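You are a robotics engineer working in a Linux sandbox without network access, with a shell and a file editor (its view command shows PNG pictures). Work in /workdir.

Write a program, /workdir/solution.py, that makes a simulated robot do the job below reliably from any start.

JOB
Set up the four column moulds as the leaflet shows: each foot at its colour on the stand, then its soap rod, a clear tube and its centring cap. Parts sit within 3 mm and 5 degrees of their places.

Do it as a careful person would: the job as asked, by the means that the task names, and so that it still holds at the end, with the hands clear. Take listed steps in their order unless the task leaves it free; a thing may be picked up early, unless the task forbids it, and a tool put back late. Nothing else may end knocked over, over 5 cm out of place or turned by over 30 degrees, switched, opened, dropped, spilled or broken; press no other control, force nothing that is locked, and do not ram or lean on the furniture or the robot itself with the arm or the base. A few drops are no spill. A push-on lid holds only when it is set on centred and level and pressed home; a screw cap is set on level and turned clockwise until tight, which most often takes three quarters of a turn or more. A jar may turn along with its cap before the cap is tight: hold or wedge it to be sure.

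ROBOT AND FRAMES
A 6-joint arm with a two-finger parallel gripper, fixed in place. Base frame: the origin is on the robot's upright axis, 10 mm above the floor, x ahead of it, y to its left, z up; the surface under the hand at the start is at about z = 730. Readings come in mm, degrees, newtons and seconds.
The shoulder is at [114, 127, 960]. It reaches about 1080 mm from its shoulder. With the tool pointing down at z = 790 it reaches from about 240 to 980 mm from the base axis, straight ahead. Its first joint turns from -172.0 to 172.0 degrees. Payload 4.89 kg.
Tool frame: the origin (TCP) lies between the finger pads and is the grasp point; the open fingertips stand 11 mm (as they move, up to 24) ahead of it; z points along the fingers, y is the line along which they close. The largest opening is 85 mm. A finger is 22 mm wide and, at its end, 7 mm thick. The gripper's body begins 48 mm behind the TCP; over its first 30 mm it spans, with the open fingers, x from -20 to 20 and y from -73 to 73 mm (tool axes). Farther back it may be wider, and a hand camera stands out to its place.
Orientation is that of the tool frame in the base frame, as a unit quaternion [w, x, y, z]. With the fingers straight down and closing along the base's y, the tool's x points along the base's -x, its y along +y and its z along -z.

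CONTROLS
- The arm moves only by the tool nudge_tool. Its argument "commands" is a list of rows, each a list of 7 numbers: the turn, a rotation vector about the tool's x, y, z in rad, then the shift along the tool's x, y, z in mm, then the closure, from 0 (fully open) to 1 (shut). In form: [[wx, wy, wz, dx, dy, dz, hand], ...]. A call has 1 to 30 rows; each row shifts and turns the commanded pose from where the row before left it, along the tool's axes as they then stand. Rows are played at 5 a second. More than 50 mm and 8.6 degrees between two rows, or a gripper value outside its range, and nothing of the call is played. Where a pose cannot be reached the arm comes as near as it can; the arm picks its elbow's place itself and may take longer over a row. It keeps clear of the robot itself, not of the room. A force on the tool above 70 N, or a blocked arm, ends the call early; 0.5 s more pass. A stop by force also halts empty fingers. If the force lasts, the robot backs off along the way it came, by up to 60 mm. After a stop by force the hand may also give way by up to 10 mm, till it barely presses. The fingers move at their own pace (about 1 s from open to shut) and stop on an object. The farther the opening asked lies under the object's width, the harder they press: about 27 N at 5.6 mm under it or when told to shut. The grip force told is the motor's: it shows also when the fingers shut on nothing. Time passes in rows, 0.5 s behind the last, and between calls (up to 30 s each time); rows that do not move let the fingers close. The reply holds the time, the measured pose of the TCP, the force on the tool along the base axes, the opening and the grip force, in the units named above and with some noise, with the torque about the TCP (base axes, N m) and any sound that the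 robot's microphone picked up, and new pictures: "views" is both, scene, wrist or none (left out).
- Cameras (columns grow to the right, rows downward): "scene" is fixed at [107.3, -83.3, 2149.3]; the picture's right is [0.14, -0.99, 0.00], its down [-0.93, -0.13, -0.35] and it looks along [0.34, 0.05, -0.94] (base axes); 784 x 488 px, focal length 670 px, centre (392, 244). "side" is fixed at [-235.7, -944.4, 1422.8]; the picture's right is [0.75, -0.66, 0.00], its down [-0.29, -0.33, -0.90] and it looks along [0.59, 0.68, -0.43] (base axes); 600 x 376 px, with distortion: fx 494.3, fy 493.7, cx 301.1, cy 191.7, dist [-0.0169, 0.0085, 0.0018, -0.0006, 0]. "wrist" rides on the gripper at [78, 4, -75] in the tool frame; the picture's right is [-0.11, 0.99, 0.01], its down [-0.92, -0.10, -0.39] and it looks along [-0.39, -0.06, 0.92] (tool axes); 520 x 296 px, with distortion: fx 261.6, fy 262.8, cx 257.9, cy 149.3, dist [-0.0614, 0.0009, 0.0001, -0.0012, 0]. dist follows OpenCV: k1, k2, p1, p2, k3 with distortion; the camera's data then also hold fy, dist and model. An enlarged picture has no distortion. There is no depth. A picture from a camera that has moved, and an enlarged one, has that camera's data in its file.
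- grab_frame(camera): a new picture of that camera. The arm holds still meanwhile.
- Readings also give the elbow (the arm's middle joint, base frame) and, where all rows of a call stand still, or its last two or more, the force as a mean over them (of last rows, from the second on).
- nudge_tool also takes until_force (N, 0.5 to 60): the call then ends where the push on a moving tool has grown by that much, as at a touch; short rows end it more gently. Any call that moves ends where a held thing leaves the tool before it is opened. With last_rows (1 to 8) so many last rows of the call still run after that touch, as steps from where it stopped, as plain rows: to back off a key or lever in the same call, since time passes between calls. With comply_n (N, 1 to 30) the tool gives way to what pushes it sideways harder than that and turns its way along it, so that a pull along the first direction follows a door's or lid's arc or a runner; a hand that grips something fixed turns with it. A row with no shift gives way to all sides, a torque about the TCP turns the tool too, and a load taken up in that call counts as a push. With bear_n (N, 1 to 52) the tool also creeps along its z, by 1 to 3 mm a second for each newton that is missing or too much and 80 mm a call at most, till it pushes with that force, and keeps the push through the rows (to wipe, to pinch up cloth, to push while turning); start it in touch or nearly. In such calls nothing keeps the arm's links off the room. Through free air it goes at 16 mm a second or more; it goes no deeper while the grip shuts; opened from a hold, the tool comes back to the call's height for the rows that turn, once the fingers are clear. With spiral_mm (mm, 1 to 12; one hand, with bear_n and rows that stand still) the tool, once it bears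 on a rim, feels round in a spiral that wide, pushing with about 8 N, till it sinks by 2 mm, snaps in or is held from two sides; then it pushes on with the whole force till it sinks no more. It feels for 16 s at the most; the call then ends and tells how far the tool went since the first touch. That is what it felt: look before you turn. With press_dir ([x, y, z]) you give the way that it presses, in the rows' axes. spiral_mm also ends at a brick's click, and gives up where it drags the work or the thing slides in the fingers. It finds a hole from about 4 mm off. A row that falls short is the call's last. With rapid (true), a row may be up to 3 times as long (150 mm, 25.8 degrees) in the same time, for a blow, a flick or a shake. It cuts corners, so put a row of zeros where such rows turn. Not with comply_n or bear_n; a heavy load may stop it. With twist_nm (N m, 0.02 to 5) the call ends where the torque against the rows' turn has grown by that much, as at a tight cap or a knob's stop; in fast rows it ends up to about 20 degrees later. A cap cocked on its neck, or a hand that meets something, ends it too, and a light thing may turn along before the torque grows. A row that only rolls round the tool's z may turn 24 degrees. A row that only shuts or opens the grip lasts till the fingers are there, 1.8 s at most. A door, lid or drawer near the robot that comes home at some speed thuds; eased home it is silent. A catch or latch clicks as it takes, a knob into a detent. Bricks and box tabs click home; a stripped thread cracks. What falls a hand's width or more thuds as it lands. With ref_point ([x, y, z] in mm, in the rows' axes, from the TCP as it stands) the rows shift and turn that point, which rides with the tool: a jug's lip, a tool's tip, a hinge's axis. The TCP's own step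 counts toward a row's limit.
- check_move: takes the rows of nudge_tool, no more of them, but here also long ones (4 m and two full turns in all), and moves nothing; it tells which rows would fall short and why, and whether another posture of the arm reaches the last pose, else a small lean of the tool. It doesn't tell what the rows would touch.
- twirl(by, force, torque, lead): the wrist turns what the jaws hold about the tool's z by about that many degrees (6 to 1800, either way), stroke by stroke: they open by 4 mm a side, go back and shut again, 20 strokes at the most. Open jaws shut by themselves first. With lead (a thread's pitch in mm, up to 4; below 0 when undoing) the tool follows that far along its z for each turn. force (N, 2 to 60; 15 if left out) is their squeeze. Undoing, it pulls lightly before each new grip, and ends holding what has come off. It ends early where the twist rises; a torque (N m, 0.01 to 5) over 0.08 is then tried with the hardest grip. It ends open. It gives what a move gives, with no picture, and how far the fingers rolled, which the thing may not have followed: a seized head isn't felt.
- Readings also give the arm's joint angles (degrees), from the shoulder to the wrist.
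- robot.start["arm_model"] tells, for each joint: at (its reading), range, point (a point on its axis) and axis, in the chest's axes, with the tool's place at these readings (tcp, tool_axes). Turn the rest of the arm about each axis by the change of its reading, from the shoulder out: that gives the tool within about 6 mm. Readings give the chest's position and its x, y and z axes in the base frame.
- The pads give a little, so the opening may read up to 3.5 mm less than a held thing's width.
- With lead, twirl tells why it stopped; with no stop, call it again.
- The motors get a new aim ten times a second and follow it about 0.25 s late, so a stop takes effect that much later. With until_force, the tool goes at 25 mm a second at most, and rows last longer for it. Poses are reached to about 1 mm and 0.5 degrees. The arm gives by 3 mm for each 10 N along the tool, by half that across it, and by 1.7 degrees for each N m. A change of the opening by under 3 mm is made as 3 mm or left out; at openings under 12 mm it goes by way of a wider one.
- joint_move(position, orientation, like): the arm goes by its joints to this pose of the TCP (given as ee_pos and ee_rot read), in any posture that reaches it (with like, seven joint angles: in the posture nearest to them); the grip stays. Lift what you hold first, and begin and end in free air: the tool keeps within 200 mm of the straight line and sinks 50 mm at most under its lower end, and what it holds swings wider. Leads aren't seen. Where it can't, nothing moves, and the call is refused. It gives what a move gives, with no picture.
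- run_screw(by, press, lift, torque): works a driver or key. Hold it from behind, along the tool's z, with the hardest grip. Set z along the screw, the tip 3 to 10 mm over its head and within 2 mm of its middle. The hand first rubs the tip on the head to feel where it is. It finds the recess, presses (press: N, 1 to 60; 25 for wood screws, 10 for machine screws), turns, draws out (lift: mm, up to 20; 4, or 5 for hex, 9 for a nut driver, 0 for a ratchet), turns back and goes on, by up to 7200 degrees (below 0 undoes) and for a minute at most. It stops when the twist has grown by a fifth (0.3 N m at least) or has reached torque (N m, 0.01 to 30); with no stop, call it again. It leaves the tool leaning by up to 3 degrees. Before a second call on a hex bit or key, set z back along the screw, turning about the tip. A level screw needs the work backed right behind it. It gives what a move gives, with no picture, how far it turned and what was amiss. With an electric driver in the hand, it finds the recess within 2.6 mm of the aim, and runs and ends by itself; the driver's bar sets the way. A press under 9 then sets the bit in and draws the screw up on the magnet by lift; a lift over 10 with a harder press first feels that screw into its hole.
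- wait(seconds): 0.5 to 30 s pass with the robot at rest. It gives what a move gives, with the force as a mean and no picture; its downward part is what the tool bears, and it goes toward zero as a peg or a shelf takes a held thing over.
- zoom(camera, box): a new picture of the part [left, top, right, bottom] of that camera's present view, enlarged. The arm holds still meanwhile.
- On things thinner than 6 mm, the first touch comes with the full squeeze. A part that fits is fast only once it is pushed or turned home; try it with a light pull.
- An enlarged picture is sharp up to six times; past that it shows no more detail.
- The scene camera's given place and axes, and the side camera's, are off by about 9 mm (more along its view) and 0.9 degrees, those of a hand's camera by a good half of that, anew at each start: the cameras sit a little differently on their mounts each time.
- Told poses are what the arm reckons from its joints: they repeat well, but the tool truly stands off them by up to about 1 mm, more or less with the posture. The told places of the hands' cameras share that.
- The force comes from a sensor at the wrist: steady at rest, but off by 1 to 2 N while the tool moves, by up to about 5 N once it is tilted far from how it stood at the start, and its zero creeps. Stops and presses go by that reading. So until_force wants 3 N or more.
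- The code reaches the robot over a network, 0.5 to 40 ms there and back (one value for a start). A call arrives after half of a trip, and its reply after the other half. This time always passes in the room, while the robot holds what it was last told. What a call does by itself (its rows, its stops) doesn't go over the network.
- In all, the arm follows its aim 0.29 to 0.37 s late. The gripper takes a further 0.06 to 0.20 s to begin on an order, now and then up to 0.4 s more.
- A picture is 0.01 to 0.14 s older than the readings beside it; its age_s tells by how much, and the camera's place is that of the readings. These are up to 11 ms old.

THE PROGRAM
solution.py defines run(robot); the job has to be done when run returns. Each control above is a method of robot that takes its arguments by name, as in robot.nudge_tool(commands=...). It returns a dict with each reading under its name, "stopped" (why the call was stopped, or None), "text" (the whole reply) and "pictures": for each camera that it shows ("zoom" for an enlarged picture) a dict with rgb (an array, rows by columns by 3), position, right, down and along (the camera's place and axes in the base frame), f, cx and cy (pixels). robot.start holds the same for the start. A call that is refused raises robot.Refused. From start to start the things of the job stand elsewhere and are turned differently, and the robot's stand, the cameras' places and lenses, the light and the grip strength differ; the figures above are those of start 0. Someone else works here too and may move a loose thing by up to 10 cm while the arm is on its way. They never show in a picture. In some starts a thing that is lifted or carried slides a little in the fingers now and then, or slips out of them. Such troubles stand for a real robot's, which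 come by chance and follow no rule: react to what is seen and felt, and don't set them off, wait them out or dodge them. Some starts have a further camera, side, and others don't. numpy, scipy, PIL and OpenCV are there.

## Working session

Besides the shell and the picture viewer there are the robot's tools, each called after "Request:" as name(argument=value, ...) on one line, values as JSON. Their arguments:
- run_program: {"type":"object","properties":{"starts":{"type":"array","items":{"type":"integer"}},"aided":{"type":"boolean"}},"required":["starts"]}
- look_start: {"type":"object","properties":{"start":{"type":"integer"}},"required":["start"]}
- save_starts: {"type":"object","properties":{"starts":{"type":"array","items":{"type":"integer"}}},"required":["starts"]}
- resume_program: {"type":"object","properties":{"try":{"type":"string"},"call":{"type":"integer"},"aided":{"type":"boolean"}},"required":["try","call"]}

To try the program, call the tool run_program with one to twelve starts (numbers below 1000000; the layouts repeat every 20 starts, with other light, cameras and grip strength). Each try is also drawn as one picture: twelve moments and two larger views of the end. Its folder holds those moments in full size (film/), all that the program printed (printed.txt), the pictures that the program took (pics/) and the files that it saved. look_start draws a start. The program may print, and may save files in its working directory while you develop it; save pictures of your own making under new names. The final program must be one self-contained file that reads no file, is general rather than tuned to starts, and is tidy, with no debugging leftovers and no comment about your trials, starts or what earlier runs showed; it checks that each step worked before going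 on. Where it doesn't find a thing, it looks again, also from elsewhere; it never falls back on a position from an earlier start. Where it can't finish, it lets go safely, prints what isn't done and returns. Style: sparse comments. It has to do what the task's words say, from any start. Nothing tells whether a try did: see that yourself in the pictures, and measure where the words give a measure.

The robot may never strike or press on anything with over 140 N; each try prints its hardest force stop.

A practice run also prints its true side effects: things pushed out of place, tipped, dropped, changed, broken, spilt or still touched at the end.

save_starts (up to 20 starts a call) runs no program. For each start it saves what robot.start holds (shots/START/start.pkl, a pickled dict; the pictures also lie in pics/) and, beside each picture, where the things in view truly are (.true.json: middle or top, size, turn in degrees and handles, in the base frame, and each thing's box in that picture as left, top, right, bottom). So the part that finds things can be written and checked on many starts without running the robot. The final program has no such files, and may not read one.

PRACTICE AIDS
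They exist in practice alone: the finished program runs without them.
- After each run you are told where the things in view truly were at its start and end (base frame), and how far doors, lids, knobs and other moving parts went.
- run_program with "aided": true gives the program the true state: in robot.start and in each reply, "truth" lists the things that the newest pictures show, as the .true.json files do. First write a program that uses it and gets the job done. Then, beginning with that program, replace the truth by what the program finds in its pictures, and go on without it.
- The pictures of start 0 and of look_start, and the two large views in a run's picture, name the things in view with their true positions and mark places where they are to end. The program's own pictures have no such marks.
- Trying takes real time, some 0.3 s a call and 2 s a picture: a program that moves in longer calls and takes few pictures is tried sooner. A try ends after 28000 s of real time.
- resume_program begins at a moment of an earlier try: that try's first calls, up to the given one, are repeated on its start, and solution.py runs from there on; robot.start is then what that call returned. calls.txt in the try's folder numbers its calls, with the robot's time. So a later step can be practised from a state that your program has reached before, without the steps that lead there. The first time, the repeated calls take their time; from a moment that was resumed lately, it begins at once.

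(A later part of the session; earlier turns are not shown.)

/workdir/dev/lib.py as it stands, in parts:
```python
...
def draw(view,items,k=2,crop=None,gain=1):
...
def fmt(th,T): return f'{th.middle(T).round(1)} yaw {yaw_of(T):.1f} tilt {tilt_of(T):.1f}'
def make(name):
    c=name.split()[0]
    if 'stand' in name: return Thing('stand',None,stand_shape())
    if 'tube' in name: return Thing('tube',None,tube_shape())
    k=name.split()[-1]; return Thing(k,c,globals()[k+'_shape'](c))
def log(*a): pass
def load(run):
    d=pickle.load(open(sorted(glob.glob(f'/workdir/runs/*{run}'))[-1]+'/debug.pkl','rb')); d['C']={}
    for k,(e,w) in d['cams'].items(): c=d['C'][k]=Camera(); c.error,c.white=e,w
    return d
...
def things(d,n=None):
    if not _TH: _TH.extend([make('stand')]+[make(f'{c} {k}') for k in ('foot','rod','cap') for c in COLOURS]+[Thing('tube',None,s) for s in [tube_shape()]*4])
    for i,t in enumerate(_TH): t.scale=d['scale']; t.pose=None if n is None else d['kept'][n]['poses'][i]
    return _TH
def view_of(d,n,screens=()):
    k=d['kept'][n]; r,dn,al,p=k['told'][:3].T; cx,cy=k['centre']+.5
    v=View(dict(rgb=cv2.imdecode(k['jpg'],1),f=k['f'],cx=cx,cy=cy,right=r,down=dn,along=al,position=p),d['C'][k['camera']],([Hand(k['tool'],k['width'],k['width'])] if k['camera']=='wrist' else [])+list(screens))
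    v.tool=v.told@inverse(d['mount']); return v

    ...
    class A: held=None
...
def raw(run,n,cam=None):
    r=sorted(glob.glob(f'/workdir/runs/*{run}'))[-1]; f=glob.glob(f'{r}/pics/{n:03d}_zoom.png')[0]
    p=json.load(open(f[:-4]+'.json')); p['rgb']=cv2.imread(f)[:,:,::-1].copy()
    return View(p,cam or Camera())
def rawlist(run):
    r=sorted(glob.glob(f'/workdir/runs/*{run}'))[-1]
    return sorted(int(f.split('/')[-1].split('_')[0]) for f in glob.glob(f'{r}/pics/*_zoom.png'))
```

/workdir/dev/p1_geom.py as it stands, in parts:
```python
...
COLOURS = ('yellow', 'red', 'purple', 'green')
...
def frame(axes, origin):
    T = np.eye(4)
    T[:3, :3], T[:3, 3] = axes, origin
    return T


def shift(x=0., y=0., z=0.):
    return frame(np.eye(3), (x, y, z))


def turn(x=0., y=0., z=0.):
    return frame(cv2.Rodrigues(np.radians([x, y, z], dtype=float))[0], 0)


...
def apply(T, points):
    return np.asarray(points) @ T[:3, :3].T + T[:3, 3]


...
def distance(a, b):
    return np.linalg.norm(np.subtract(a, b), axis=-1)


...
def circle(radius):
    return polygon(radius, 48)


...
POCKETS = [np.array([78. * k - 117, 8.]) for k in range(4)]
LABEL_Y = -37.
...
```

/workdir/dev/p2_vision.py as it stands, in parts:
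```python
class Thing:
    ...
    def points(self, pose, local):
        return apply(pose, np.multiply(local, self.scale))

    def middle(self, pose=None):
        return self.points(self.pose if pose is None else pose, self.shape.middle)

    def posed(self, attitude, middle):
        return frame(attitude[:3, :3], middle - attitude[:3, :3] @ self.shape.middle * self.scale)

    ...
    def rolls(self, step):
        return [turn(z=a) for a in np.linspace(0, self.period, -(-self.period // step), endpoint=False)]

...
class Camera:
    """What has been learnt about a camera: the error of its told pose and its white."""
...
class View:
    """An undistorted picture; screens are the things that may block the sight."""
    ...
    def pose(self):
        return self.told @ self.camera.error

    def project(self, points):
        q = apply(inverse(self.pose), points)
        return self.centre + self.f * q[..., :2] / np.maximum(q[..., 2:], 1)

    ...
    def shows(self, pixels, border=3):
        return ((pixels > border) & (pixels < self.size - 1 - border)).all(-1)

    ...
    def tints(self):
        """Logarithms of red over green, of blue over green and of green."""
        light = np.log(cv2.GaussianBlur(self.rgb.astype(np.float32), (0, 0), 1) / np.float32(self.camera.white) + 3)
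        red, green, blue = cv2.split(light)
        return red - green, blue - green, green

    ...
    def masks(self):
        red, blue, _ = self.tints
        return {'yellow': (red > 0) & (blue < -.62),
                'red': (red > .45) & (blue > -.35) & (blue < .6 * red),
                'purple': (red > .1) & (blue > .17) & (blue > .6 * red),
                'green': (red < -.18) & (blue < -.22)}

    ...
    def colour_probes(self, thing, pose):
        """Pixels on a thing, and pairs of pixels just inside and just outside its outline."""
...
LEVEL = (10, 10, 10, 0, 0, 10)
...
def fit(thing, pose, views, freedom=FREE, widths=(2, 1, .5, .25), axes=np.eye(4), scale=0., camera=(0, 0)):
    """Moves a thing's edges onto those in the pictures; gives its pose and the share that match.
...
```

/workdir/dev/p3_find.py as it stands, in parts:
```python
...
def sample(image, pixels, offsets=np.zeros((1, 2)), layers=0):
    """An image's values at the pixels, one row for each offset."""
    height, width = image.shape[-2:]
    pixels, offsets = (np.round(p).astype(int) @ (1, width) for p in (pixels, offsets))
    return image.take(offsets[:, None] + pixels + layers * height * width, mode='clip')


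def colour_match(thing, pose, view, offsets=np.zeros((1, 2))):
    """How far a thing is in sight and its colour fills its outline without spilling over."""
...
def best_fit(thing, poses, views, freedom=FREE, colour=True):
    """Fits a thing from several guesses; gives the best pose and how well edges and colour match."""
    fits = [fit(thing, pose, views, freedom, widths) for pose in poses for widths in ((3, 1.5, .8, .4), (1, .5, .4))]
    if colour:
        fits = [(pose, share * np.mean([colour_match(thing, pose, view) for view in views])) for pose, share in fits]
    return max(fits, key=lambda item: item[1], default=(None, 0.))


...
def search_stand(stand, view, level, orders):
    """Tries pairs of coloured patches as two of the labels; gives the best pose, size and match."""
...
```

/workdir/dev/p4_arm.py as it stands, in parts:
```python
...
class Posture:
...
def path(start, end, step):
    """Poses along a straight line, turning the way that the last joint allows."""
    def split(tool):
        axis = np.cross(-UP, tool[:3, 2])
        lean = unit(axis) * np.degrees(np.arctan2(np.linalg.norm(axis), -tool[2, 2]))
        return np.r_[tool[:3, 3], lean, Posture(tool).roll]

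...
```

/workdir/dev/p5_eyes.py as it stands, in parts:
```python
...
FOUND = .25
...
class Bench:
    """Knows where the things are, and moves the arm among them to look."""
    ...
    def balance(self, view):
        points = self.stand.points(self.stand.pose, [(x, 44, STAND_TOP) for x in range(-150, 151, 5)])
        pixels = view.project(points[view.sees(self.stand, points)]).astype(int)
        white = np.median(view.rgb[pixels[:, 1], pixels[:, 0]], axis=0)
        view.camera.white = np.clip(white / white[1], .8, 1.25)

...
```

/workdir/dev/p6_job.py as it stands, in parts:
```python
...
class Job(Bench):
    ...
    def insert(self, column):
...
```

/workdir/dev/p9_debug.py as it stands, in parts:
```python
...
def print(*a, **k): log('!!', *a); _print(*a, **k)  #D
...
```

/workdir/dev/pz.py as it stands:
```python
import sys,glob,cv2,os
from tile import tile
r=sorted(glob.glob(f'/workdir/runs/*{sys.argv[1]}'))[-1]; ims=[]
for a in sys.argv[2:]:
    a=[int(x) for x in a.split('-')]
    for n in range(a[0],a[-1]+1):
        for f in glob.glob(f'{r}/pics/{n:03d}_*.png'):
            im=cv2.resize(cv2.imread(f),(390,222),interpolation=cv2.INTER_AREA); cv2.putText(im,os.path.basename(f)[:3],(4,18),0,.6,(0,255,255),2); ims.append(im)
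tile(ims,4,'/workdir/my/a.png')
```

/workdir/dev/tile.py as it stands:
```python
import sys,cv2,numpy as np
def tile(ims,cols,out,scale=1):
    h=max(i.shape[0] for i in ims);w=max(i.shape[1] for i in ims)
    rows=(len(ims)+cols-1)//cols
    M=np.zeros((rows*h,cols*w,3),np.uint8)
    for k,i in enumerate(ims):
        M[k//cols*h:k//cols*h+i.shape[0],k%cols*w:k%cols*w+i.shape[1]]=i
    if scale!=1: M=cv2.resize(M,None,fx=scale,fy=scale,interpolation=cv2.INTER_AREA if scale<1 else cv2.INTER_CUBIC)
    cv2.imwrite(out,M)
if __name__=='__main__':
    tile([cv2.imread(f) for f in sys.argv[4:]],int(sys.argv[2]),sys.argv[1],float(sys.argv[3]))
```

View /workdir/my/a.png

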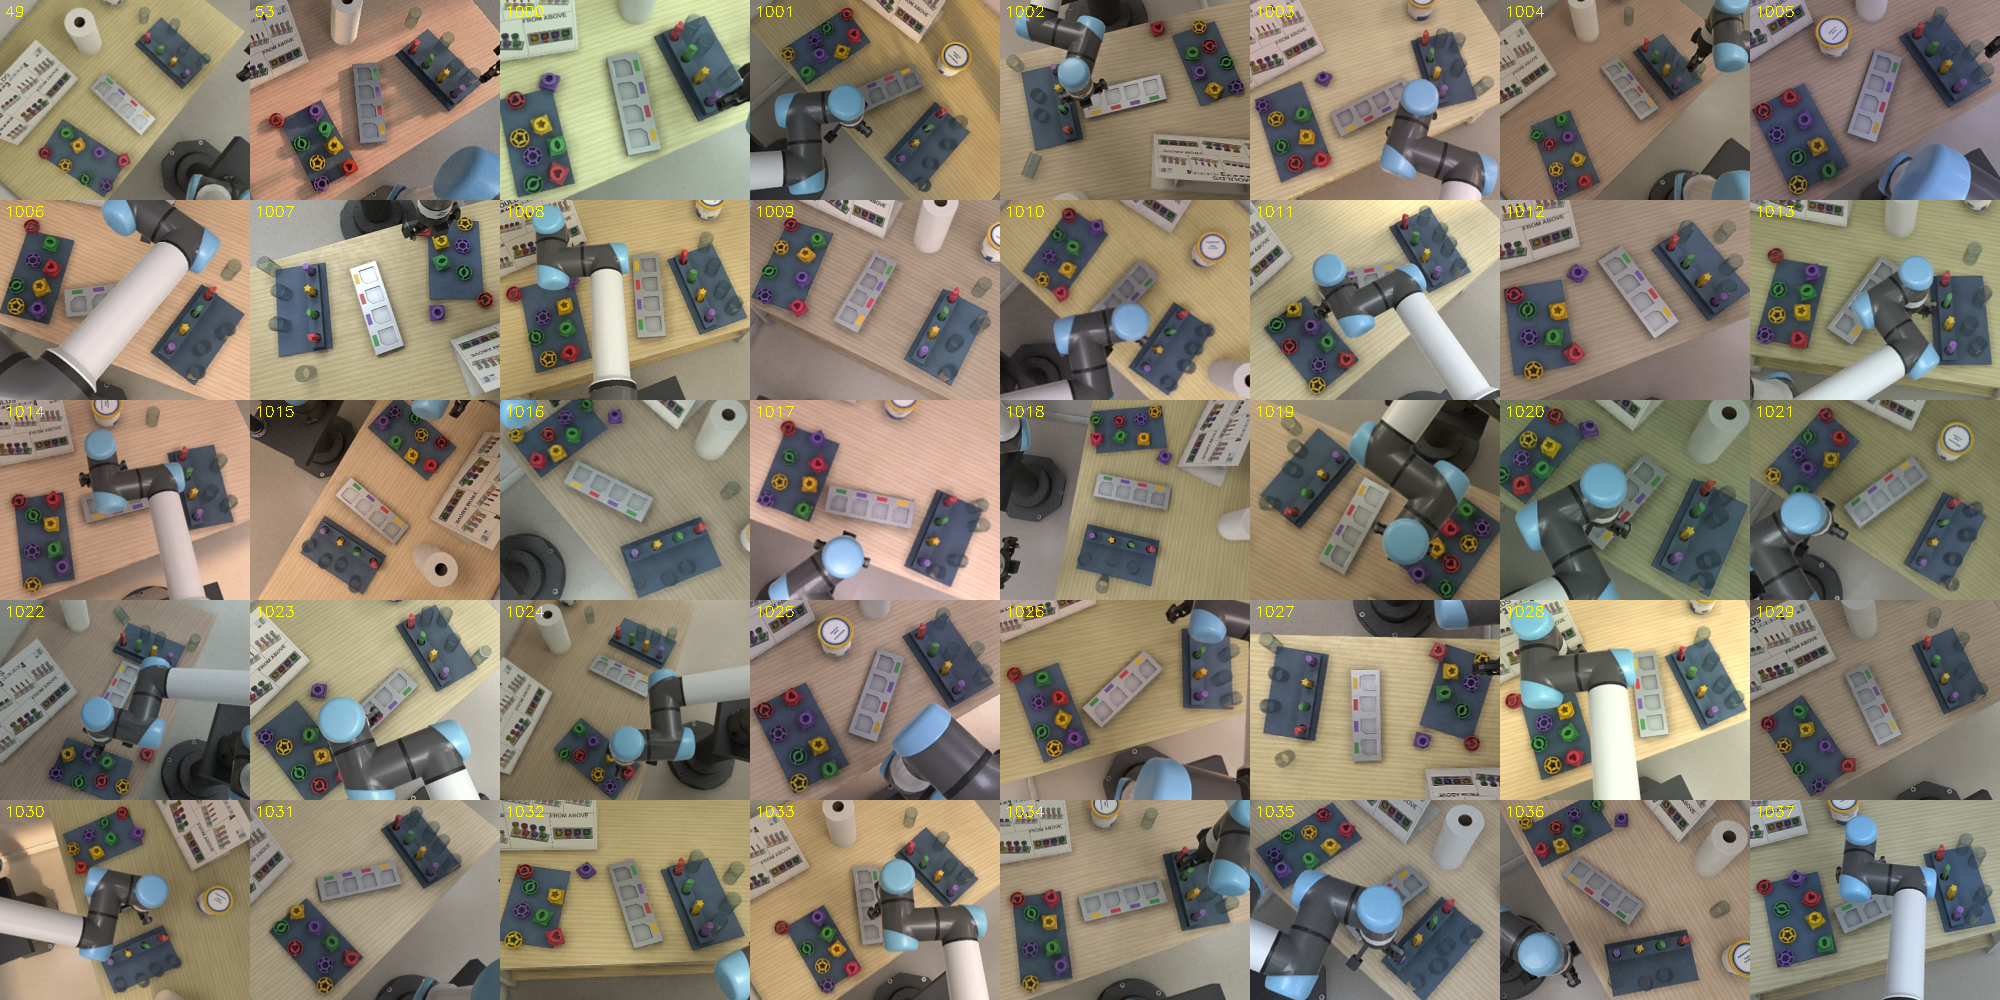

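View /workdir/my/b.png

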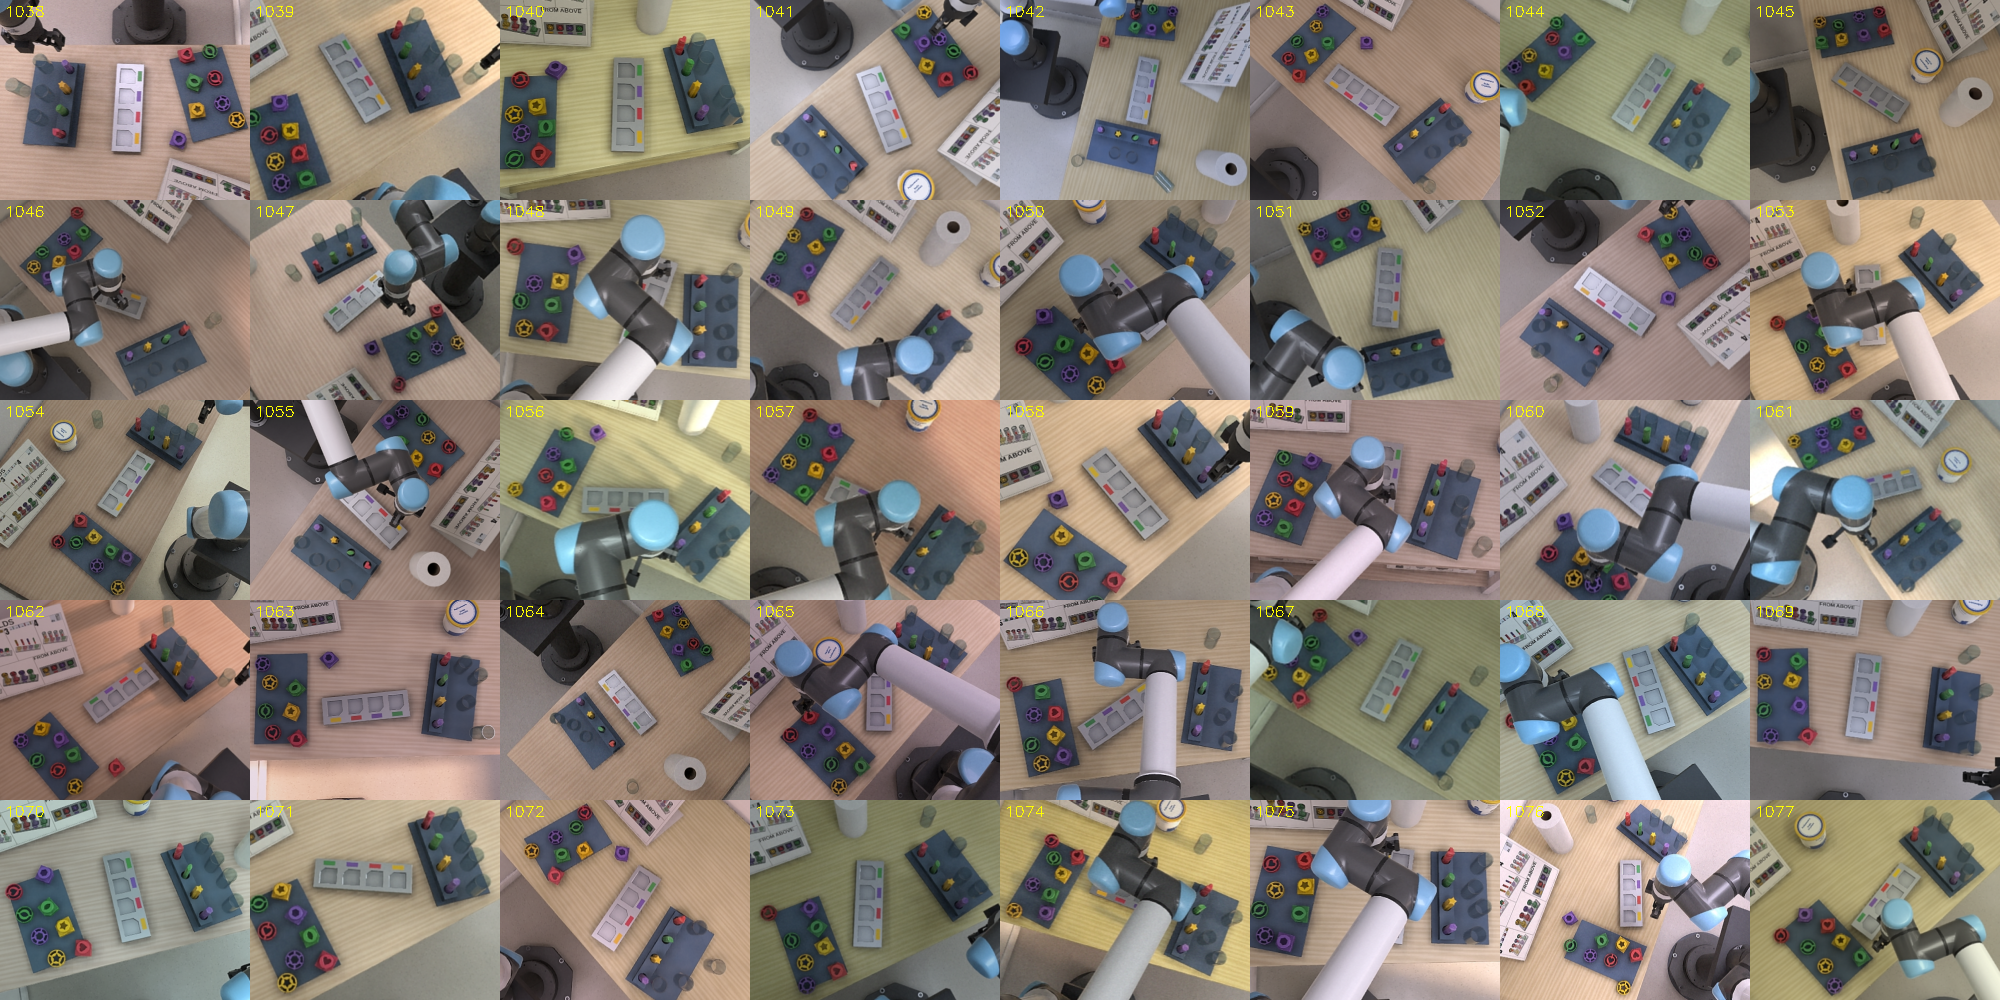

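```bash
cd /workdir/dev; python3 -c "import matplotlib; print(matplotlib.__version__)"; ls -d ../runs/*/debug.pkl | wc -l; ls -d ../runs/*/debug.pkl | tr '\n' ' '; nproc; cat > t42.py <<'EOF'
# per-view tints of parts (wrist close-ups) from debug runs
from lib import *
from multiprocessing import Pool
def one(f):
    run=f.split('/')[-2]; d=load(run); out=[]
    for n,k in enumerate(d['kept']):
        if k['camera']!='wrist' or n<17 or 'poses' not in k: continue
        T=things(d,n); known=[t for t in T if t.pose is not None]
        v=view_of(d,n,[])
        for t in known:
            if not t.colour: continue
            px=v.project(t.points(t.pose,t.shape.body))
            if v.shows(px).mean()<.8 or distance(t.middle(),v.pose[:3,3])>330: continue
            v.screens=v.screens[:1]+[o for o in known if distance(o.middle(),t.middle())<130]
            p=v.colour_probes(t,t.pose)[0]
            if len(p)<50: continue
            out.append((run,n,t.kind,t.colour,np.array([sample(x,p)[0] for x in v.tints]).T))
    return out,(run,d['cams']['wrist'][1],d['cams']['scene'][1])
if __name__=='__main__':
    R=Pool(4).map(one,[f for f in sorted(glob.glob('/workdir/runs/*/debug.pkl')) if int(f.split('/')[-2][:3]) in (10,11,13,14)])
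    pickle.dump(R,open('tints.pkl','wb'))
    for o,w in R: print(w,len(o))
EOF
time python3 t42.py
```

```text
35
../runs/007_start8/debug.pkl ../runs/008_start8/debug.pkl ../runs/009_start2/debug.pkl ../runs/009_start8/debug.pkl ../runs/010_start10/debug.pkl ../runs/010_start13/debug.pkl ../runs/010_start16/debug.pkl ../runs/010_start18/debug.pkl ../runs/011_start0/debug.pkl ../runs/011_start1/debug.pkl ../runs/011_start3/debug.pkl ../runs/011_start4/debug.pkl ../runs/011_start5/debug.pkl ../runs/011_start6/debug.pkl ../runs/012_start11/debug.pkl ../runs/012_start12/debug.pkl ../runs/012_start14/debug.pkl ../runs/012_start7/debug.pkl ../runs/012_start9/debug.pkl ../runs/013_start12/debug.pkl ../runs/013_start15/debug.pkl ../runs/013_start17/debug.pkl ../runs/013_start9/debug.pkl ../runs/014_start20/debug.pkl ../runs/014_start22/debug.pkl ../runs/014_start27/debug.pkl ../runs/014_start36/debug.pkl ../runs/014_start38/debug.pkl ../runs/014_start39/debug.pkl ../runs/015_start1/debug.pkl ../runs/015_start10/debug.pkl ../runs/015_start3/debug.pkl ../runs/015_start4/debug.pkl ../runs/015_start5/debug.pkl ../runs/015_start6/debug.pkl 2
('010_start10', array([1.03, 1.  , 1.14]), array([0.97, 1.  , 1.15])) 279
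('010_start13', array([0.92, 1.  , 0.94]), array([0.92, 1.  , 0.98])) 204
('010_start16', array([1.06, 1.  , 1.05]), array([1.07, 1.  , 1.08])) 216
('010_start18', array([0.99, 1.  , 0.98]), array([1.01, 1.  , 0.99])) 225
('011_start0', array([1.03, 1.  , 1.01]), array([1.06, 1.  , 1.01])) 153
('011_start1', array([1.05, 1.  , 1.16]), array([1.03, 1.  , 1.13])) 192
('011_start3', array([1.05, 1.  , 1.03]), array([1.  , 1.  , 1.07])) 206
('011_start4', array([1.01, 1.  , 1.02]), array([1.  , 1.  , 1.06])) 192
('011_start5', array([1.01, 1.  , 1.03]), array([1.04, 1.  , 1.04])) 198
('011_start6', array([0.99, 1.  , 1.  ]), array([0.97, 1.  , 1.02])) 187
('013_start12', array([1.13, 1.  , 0.97]), array([1.1 , 1.  , 1.02])) 235
('013_start15', array([1.03, 1.  , 1.04]), array([1.05, 1.  , 1.02])) 217
('013_start17', array([0.98, 1.  , 1.03]), array([1.01, 1.  , 1.01])) 305
('013_start9', array([1. , 1. , 0.9]), array([0.97, 1.  , 0.92])) 509
('014_start20', array([1.05, 1.  , 1.05]), array([1.04, 1.  , 1.08])) 193
('014_start22', array([1.05, 1.  , 1.05]), array([1.05, 1.  , 1.01])) 258
('014_start27', array([1.  , 1.  , 0.96]), array([0.97, 1.  , 0.99])) 224
('014_start36', array([1.03, 1.  , 0.98]), array([1.04, 1.  , 1.03])) 212
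('014_start38', array([1.07, 1.  , 1.07]), array([1.05, 1.  , 1.11])) 202
('014_start39', array([1.01, 1.  , 0.98]), array([1.02, 1.  , 0.98])) 212Traceback (most recent call last):
  File "<string>", line 1, in <module>
    import matplotlib; print(matplotlib.__version__)
    ^^^^^^^^^^^^^^^^^
ModuleNotFoundError: No module named 'matplotlib'

real	0m13.924s
user	0m24.714s
sys	0m1.049s
```

```bash
cd /workdir/dev; cat > t43.py <<'EOF'
from lib import *
COL=dict(yellow=(0,180,220),red=(0,0,255),purple=(200,0,150),green=(0,170,0),table=(60,90,130),mat=(150,80,0),stand=(0,0,0))
K=300
def P(r,b): return (int((r+1.1)*K),int((1.2-b)*K))
def canvas():
    H,W=int(3.4*K),int(2.9*K)
    v=View.__new__(View); yy,xx=np.mgrid[:H,:W]; v.__dict__['tints']=(xx/K-1.1,1.2-yy/K,0*xx); v.camera=Camera()
    im=np.full((H,W,3),255,np.uint8)
    for c in COLOURS: im[v.masks[c]]=(im[v.masks[c]]*.85+.15*np.array(COL[c])).astype(np.uint8)
    for g in np.arange(-2,2.1,.5):
        cv2.line(im,P(g,-3),P(g,3),(170,170,170) if g else (0,0,0)); cv2.line(im,P(-3,g),P(3,g),(170,170,170) if g else (0,0,0))
    return im
a=canvas()
R=pickle.load(open('tints.pkl','rb'))
for o,w in R:
    for run,n,kind,c,t in o:
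        cv2.circle(a,P(*np.median(t,0)[:2]),1,COL[c],-1)
b=canvas(); rows=[]
for s in sorted(int(p.split('/')[-1]) for p in glob.glob('/workdir/shots/*')):
    st=pickle.load(open(f'/workdir/shots/{s}/start.pkl','rb')); T=json.load(open(f'/workdir/shots/{s}/pics/000_scene.true.json'))['things']
    cam=Camera(); v=View(st['pictures']['scene'],cam)
    S=[t for t in T if 'stand' in t['name']]
    if not S: continue
    S=S[0]; off=np.median([np.reshape(t['box'],(2,2)).mean(0)-.5-v.project(np.array(t['centre'])) for t in T if 'cap' in t['name'] or 'foot' in t['name']],axis=0)
    pose=shift(*S['centre'][:2],S['foot_top_z'][1])@turn(z=S['yaw']); k=S['size'][0]/331
    px=v.project(apply(pose,k*np.array([(x,y,0) for x in range(-150,151,5) for y in (-10,10,30)])))+off
    w=np.median([sample(v.rgb[...,i].copy(),px)[0] for i in range(3)],axis=1); bright=w[1]; w=w/w[1]
    if len(sys.argv)<2: cam.white=np.clip(w,.8,1.25)
    cv2.drawMarker(b,P(*np.log(w[::2])),(0,0,0),0,4)
    tint=np.dstack(v.tints)
    px=v.project(apply(pose,k*np.array([(x,y,-20) for x in range(-150,151,5) for y in (-85,85)])))+off
    tb=np.median([sample(x,px)[0] for x in v.tints],axis=1); cv2.circle(b,P(*tb[:2]),3,COL['table'],-1); rows.append((s,w,tb,bright))
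    for (x,_),c in zip(POCKETS,COLOURS):
        px=v.project(apply(pose,k*np.array([(x+dx,LABEL_Y,0) for dx in (-8,0,8)])))+off
        cv2.drawMarker(b,P(*np.median([sample(x,px)[0] for x in v.tints],axis=1)[:2]),COL[c],0,6)
    for t in T:
        c=t['name'].split()[0]
        if c in COLOURS and 'foot' in t['name']:
            l,tp,r,bt=t['box']; m=tint[tp+(bt-tp)//4:bt-(bt-tp)//4,l+(r-l)//4:r-(r-l)//4].reshape(-1,3)
            if len(m): cv2.circle(b,P(*np.median(m,0)[:2]),3,COL[c],-1)
cv2.imwrite('/workdir/my/a.png',np.hstack([a,b]))
for name,key in dict(redtable=lambda r:-r[2][0],yellowtable=lambda r:r[2][1],greentable=lambda r:r[2][0],bright=lambda r:-r[3],dark=lambda r:r[3],pale=lambda r:np.hypot(*r[2][:2])).items(): print(name,[(r[0],r[2][:2].round(2).tolist() if 'table' in name or name=='pale' else r[3]) for r in sorted([(r[0],r[1],np.float64(r[2]),int(r[3])) for r in rows],key=key)[:7]])
EOF
python3 t43.py
```

```text
Traceback (most recent call last):
  File "/workdir/dev/t43.py", line 24, in <module>
    S=S[0]; off=np.median([np.reshape(t['box'],(2,2)).mean(0)-.5-v.project(np.array(t['centre'])) for t in T if 'cap' in t['name'] or 'foot' in t['name']],axis=0)
                                      ~^^^^^^^
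KeyError: 'box'
```

View /workdir/my/a.png

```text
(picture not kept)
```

```bash
cd /workdir/dev; sed -i "s/    cam=Camera(); v=View/    T=[t for t in T if 'box' in t]; cam=Camera(); v=View/" t43.py; python3 t43.py
```

```text
redtable [(1061, [0.23, -0.2]), (53, [0.22, -0.2]), (1035, [0.2, -0.16]), (18, [0.17, -0.27]), (1004, [0.17, -0.14]), (1069, [0.16, -0.17]), (9, [0.16, -0.27])]
yellowtable [(1010, [0.06, -0.37]), (1073, [0.07, -0.35]), (8, [0.06, -0.35]), (14, [0.07, -0.33]), (1026, [0.05, -0.32]), (1021, [0.06, -0.32]), (1001, [0.14, -0.31])]
greentable [(1050, [-0.01, 0.02]), (1059, [-0.01, -0.02]), (1074, [-0.01, -0.02]), (16, [-0.0, -0.0]), (1075, [0.0, -0.01]), (1011, [0.01, 0.02]), (1037, [0.01, 0.01])]
bright [(1007, 226), (15, 196), (1038, 189), (1041, 180), (1006, 178), (1028, 178), (1076, 176)]
dark [(16, 64), (1074, 66), (1046, 69), (1050, 69), (1011, 78), (7, 80), (1048, 80)]
pale [(16, [-0.0, -0.0]), (1075, [0.0, -0.01]), (1048, [0.01, 0.0]), (1037, [0.01, 0.01]), (17, [0.01, -0.01]), (1011, [0.01, 0.02]), (7, [0.02, 0.01])]
```

View /workdir/my/a.png

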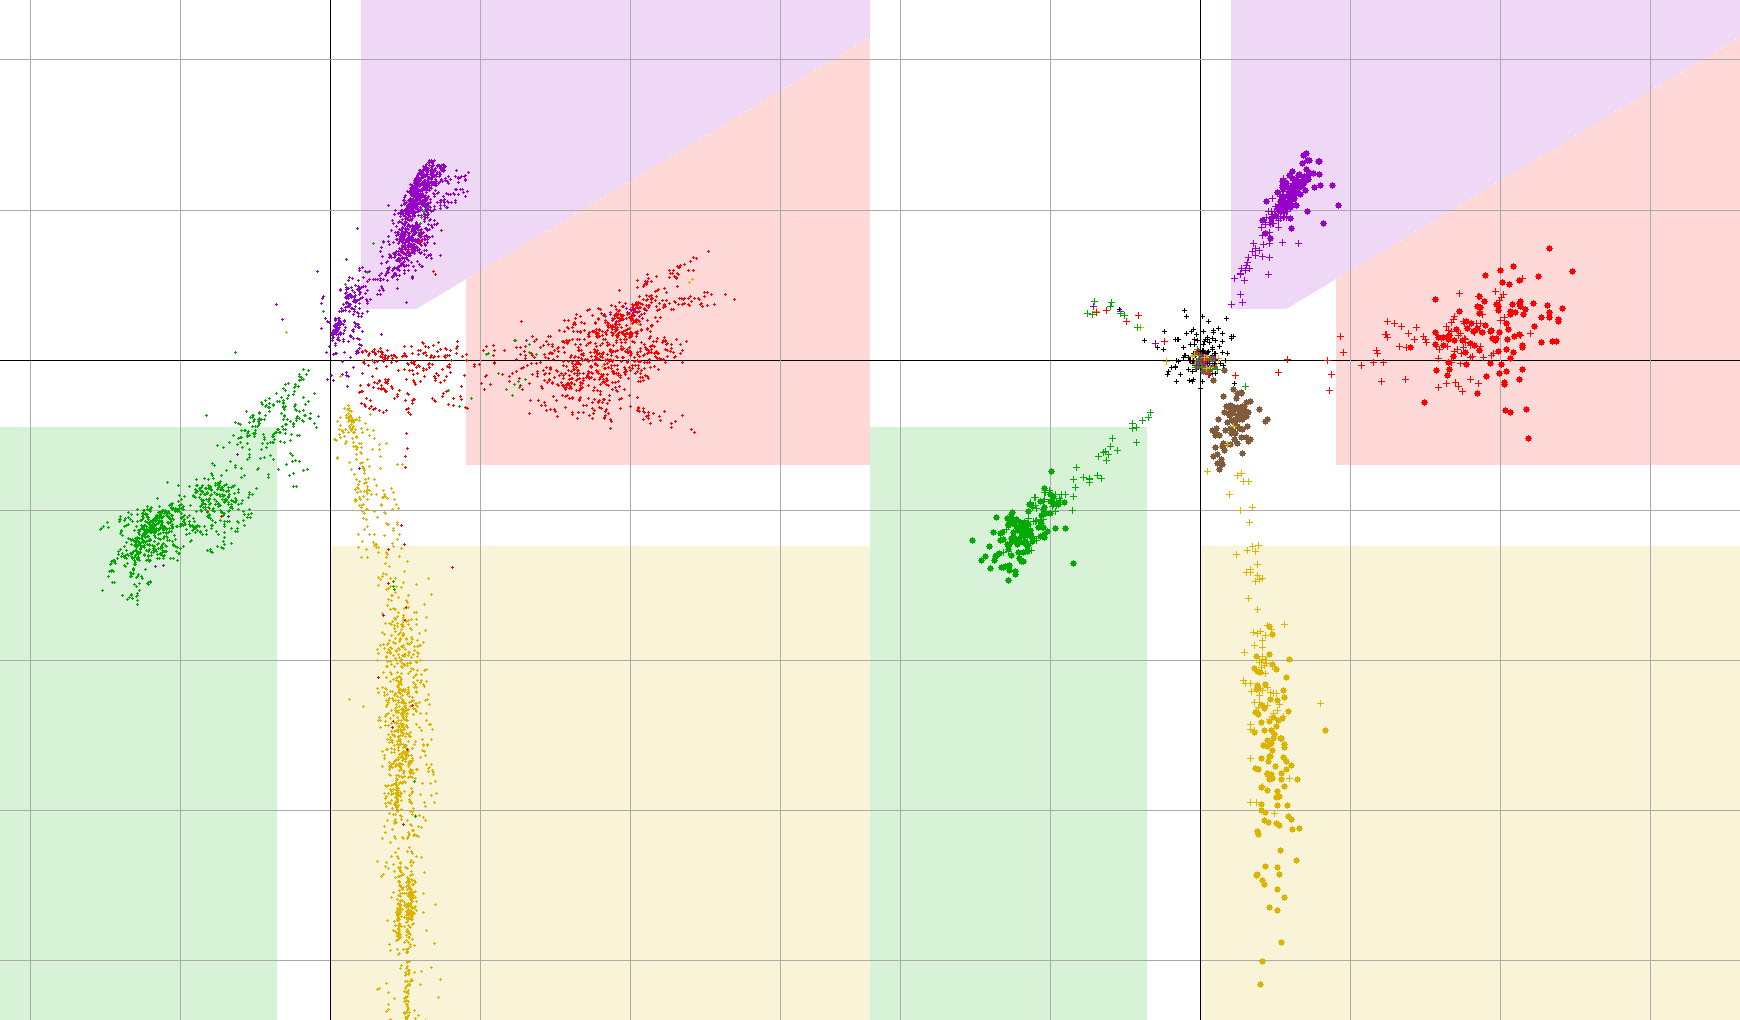

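```bash
cd /workdir/dev; cat > t44.py <<'EOF'
from lib import *
from collections import Counter
R=pickle.load(open('tints.pkl','rb')); C=Counter(); A=Counter(); ex=[]
for o,w in R:
    for run,n,kind,c,t in o:
        v=View.__new__(View); v.__dict__['tints']=tuple(t.T); on=v.masks[c].mean(); A[kind]+=1
        if on<.5:
            C[kind]+=1
            if kind!='rod': ex.append((run,n,kind,c,round(on,2)))
print(C,A); print(ex[::max(1,len(ex)//25)])
EOF
python3 t44.py; for k in foot rod tube cap; do echo -n "$k inspect: "; cat ../runs/01[345]*/log.txt | grep "inspect.* $k " | sed -E "s/.* $k ([0-9.]+) .*/\1/" | sort -n | awk '{a[NR]=$1} END{for(i=0;i<=20;i++) printf "%s ", a[int(1+(NR-1)*i/20)]; print NR}'; done; cat ../runs/016_start49/printed.txt; python3 - <<'EOF'
import sys; sys.path.insert(0,'/workdir/dev')
from lib import *
for s in (41,43,48,49,51,52,54,55,57): print(s,len(rawlist(f'016_start{s}')),open(f'/workdir/runs/016_start{s}/calls.txt').read().split('\n')[-2])
print(''.join('z' if 'zoom' in l else 'G' if 'grab' in l else '.' for l in open('/workdir/runs/016_start49/calls.txt')))
EOF
```

```text
Counter({'foot': 435, 'rod': 401, 'cap': 14}) Counter({'rod': 1787, 'foot': 1749, 'cap': 1083})
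[('010_start10', 57, 'foot', 'green', np.float64(0.03)), ('010_start10', 77, 'foot', 'green', np.float64(0.0)), ('010_start10', 123, 'foot', 'red', np.float64(0.18)), ('010_start13', 55, 'foot', 'green', np.float64(0.03)), ('010_start13', 131, 'foot', 'green', np.float64(0.0)), ('010_start16', 131, 'foot', 'purple', np.float64(0.34)), ('010_start18', 141, 'foot', 'yellow', np.float64(0.16)), ('011_start0', 91, 'foot', 'yellow', np.float64(0.21)), ('011_start1', 89, 'foot', 'yellow', np.float64(0.25)), ('011_start1', 138, 'foot', 'yellow', np.float64(0.13)), ('011_start3', 114, 'foot', 'green', np.float64(0.13)), ('011_start4', 97, 'foot', 'yellow', np.float64(0.21)), ('011_start5', 99, 'foot', 'yellow', np.float64(0.35)), ('011_start5', 166, 'foot', 'red', np.float64(0.2)), ('011_start6', 135, 'foot', 'purple', np.float64(0.49)), ('013_start12', 126, 'foot', 'purple', np.float64(0.17)), ('013_start12', 173, 'foot', 'purple', np.float64(0.18)), ('013_start17', 44, 'foot', 'purple', np.float64(0.0)), ('013_start9', 101, 'foot', 'yellow', np.float64(0.42)), ('013_start9', 297, 'cap', 'green', np.float64(0.42)), ('014_start20', 124, 'foot', 'yellow', np.float64(0.21)), ('014_start22', 133, 'foot', 'yellow', np.float64(0.2)), ('014_start27', 92, 'foot', 'yellow', np.float64(0.42)), ('014_start27', 143, 'foot', 'red', np.float64(0.28)), ('014_start36', 133, 'foot', 'yellow', np.float64(0.19)), ('014_start38', 148, 'foot', 'green', np.float64(0.31)), ('014_start39', 130, 'foot', 'yellow', np.float64(0.2))]
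foot inspect: 0.45 0.54 0.57 0.57 0.58 0.58 0.59 0.59 0.59 0.60 0.60 0.61 0.63 0.63 0.63 0.64 0.65 0.65 0.66 0.68 0.71 76
rod inspect: 0.14 0.48 0.51 0.51 0.52 0.53 0.53 0.54 0.54 0.55 0.55 0.56 0.56 0.56 0.57 0.57 0.58 0.59 0.61 0.62 0.64 74
tube inspect: 0.14 0.45 0.47 0.47 0.48 0.48 0.50 0.50 0.51 0.53 0.53 0.54 0.55 0.57 0.58 0.59 0.61 0.61 0.62 0.64 0.71 74
cap inspect: 0.05 0.51 0.54 0.55 0.56 0.57 0.57 0.58 0.58 0.59 0.59 0.60 0.60 0.60 0.61 0.62 0.64 0.64 0.66 0.66 0.69 73
All four moulds are set up.
41 181 459 851.6 s nudge_tool
43 171 427 793.8 s nudge_tool
48 168 424 763.0 s nudge_tool
49 246 546 1028.9 s nudge_tool
51 192 453 750.9 s nudge_tool
52 189 458 838.5 s nudge_tool
54 182 452 765.8 s nudge_tool
55 191 453 811.9 s nudge_tool
57 165 415 705.7 s nudge_tool
.z.z.z.z.z.z.z.z.z.z.z.z.z.z.z.z.Gzzzzzzzzzzzzzzz..Gzzzzzzzzzzzzzzz..z.z.z.z.zzzzz.z.z.z..zzzzz..z.z.z.zzzzz.z.z.z.z.z.z.z.z.zzzzz.z.z.z.z.z.z.z.z.z.z..z....z.zz.zz....z.z..z....z.zz.zz....z.z..z....z.zz.zz....z..z..z....z.zz..zz....z..z.z.z.z.zzzzz.z..z....z.zz.zz....z.z..z....z.zz.zz....z.z..z....z.zz.zz....z..z..z....z.zz.zz....z..z..z....z.zz.zz.zz....z..z..z....z.zz.zz.zz....z..z..z....z.zz.zz.zz....z..z..z....z.zz.zz.zz....zz.zz......z..z..z....z.zz.zz....z..z...z....z.zz.zz....z..z..z....z.zz.zz....z..z..z....z.zz.zz....z..z.z.z..z..
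```

```bash
cd /workdir/dev; python3 - <<'EOF'
from lib import *
L=rawlist('016_start49'); print(L[44:100])
EOF
python3 pz.py 016_start49 76-86 90-100 104-112 116-138
```

```text
[76, 77, 82, 84, 87, 89, 92, 93, 94, 95, 96, 99, 101, 104, 108, 109, 110, 111, 112, 116, 118, 121, 123, 124, 125, 126, 127, 130, 132, 134, 137, 139, 141, 144, 146, 149, 150, 151, 152, 153, 155, 157, 160, 162, 165, 167, 170, 172, 174, 177, 180, 185, 188, 189, 191, 192]
```

View /workdir/my/a.png

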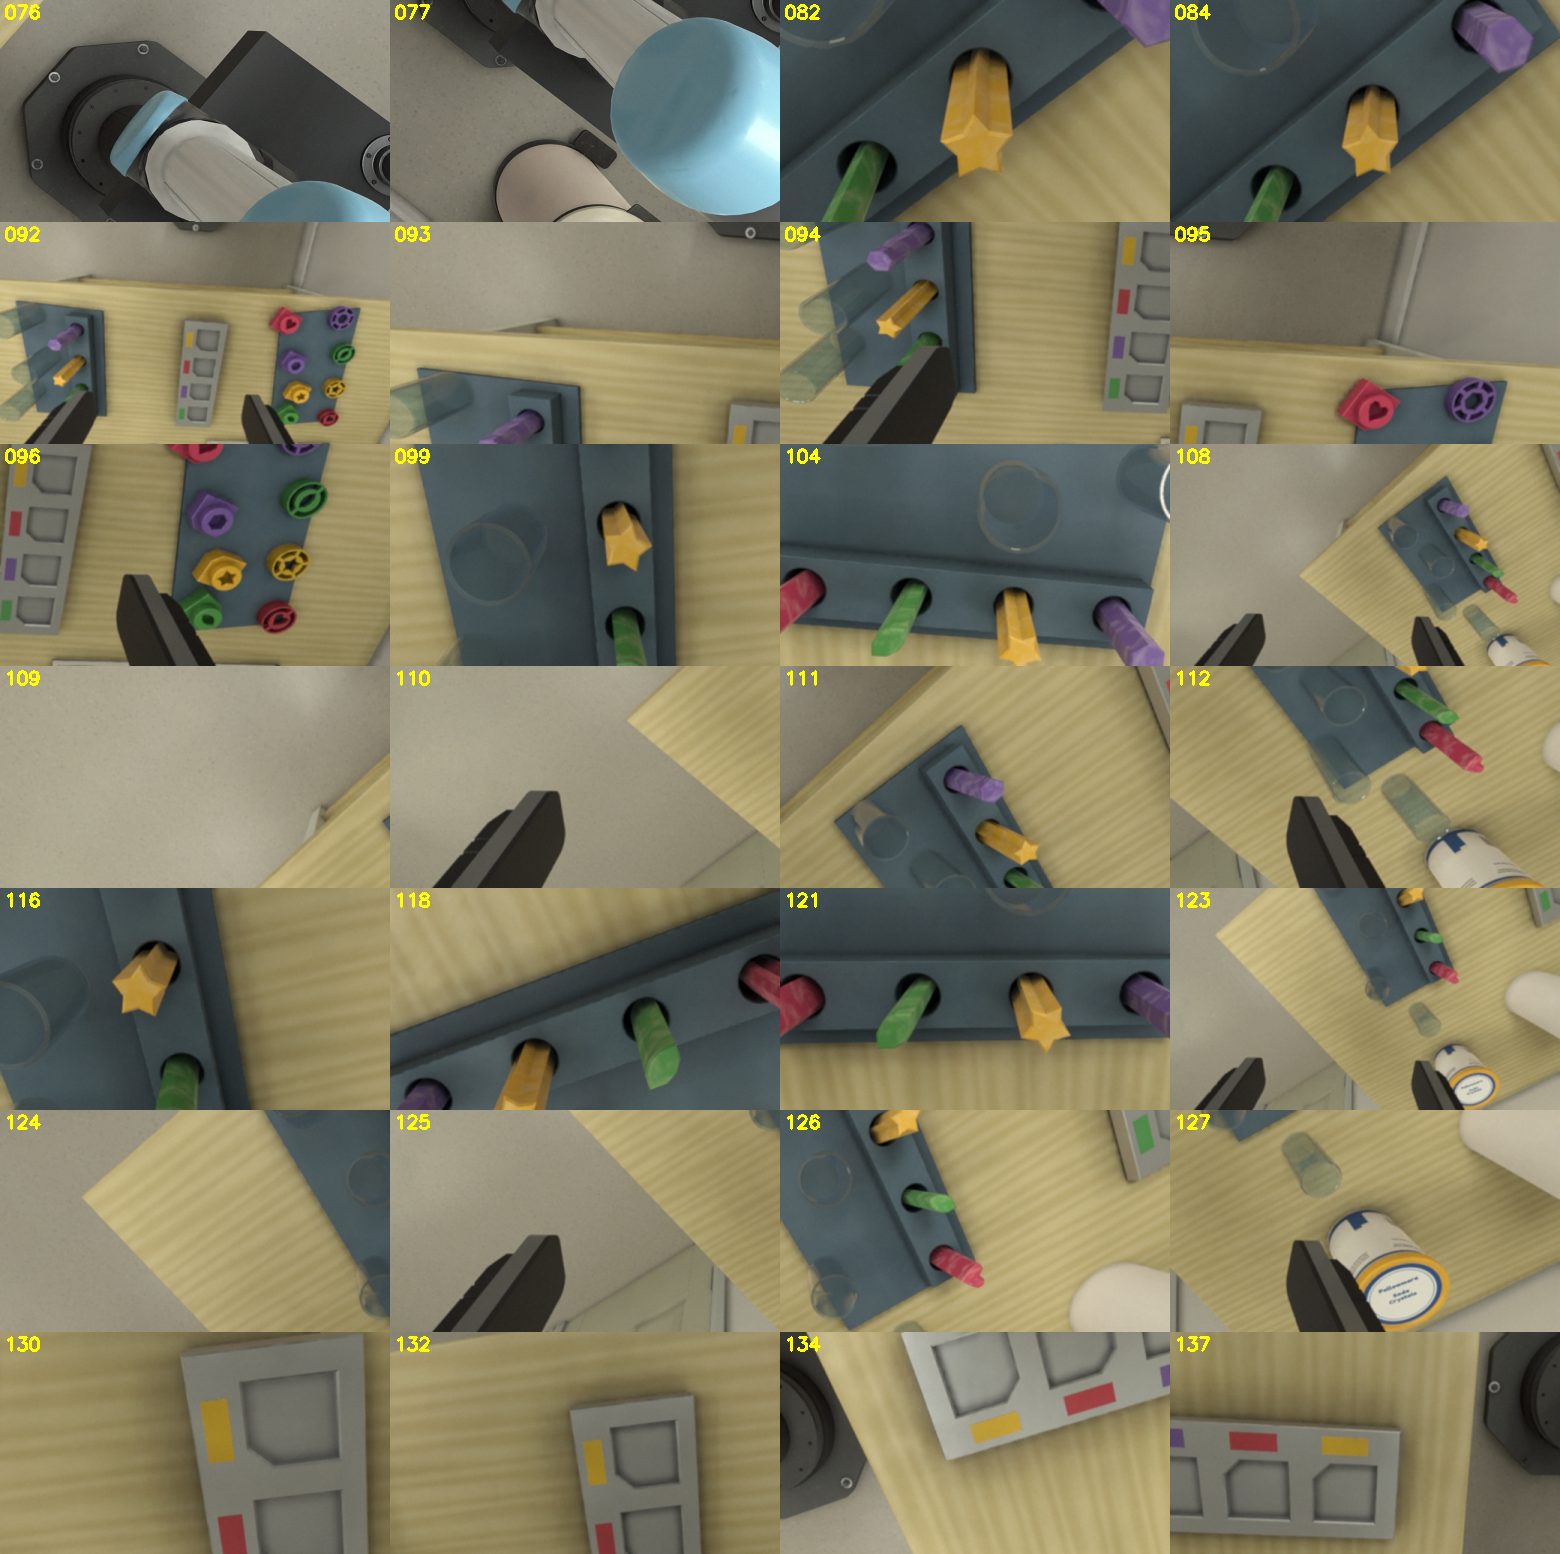

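```bash
cd /workdir/dev; cat >> lib.py <<'EOF'
def recal(run):
    """wrist camera + stand of a non-debug run"""
    cam=Camera(); st=make('stand'); orders=list(itertools.permutations(range(4))); views=[]; S=[]
    for n in rawlist(run)[8:16]:
        v=raw(run,n,cam); pose,sc,m=search_stand(st,v,740,orders)
        if m>FOUND: views.append(v); S.append((v.pose[:3,3],(pose[:3,3]-v.pose[:3,3])/sc,pose))
    eyes,rays,poses=zip(*S)
    *place,st.scale=np.linalg.lstsq(np.vstack([np.c_[np.eye(3),-r] for r in rays]),np.concatenate(eyes),rcond=None)[0]
    st.pose,m=fit(st,frame(poses[-1][:3,:3],place),views,LEVEL,(6,4,3,2,1,.5,.25),scale=3,camera=(5,.6))
    b=Bench.__new__(Bench); b.stand=st; b.table=st.pose[2,3]; b.balance(views[0]); print('cal',len(views),round(m,2),st.scale,cam.white,st.pose[:3,3])
    return cam,st
def maskim(v):
    o=np.zeros_like(v.rgb)
    for c,col in zip(COLOURS,[(0,255,255),(0,0,255),(255,0,255),(0,255,0)]): o|=np.uint8(np.float32(v.masks[c])[...,None]*col)
    return o
EOF
cat > t45.py <<'EOF'
from lib import *
run='016_start49'; cam,st=recal(run); th=make('yellow rod'); th.scale=st.scale; ims=[]
T=json.load(open('/workdir/shots/49/pics/000_scene.true.json'))['things']; t=[t for t in T if 'star rod' in t['name']][0]; print(t)
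for n in (82,84,99,116):
    v=raw(run,n,cam)
    g=[th.posed(r,np.array(t['centre'])) for r in th.rolls(10)]
    pose,m=best_fit(th,g,[v],(2,2,2,2,2,5),colour=False); print(n,fmt(th,pose),round(m,2),colour_match(th,pose,v),np.percentile([sample(x,v.colour_probes(th,pose)[0])[0] for x in v.tints[:2]],[10,50,90],axis=1).T.ravel())
    ims+=[cv2.resize(draw(v,[(th,pose)]),(780,443)),cv2.resize(maskim(v),(780,443))]
tile(ims[:2]+ims[-2:],2,'/workdir/my/a.png')
EOF
python3 t45.py
```

```text
cal 8 0.51 0.9294294760580506 [0.99 1.   0.93] [638.    -8.89 741.98]
{'name': 'yellow soap star rod', 'centre': [582.0, -278.0, 803.0], 'size': [25.0, 24.0, 100.0], 'yaw': -74.0, 'tilt': 0, 'foot_top_z': [753.0, 853.0], 'box': [442, 177, 454, 192]}
82 [ 580.8 -279.5  803.5] yaw 68.6 tilt 0.5 0.49 [0.81] [ 0.24  0.26  0.28 -0.96 -0.71 -0.6 ]
84 [ 581.2 -279.1  804.1] yaw 69.1 tilt 0.2 0.41 [0.74] [ 0.23  0.25  0.27 -0.89 -0.68 -0.56]
99 [ 580.9 -279.1  804.4] yaw 69.0 tilt 0.0 0.41 [0.6] [ 0.22  0.24  0.26 -0.77 -0.64 -0.54]
116 [ 580.7 -278.7  804.8] yaw 69.1 tilt 0.2 0.47 [0.36] [ 0.22  0.26  0.27 -0.7  -0.58 -0.51]
```

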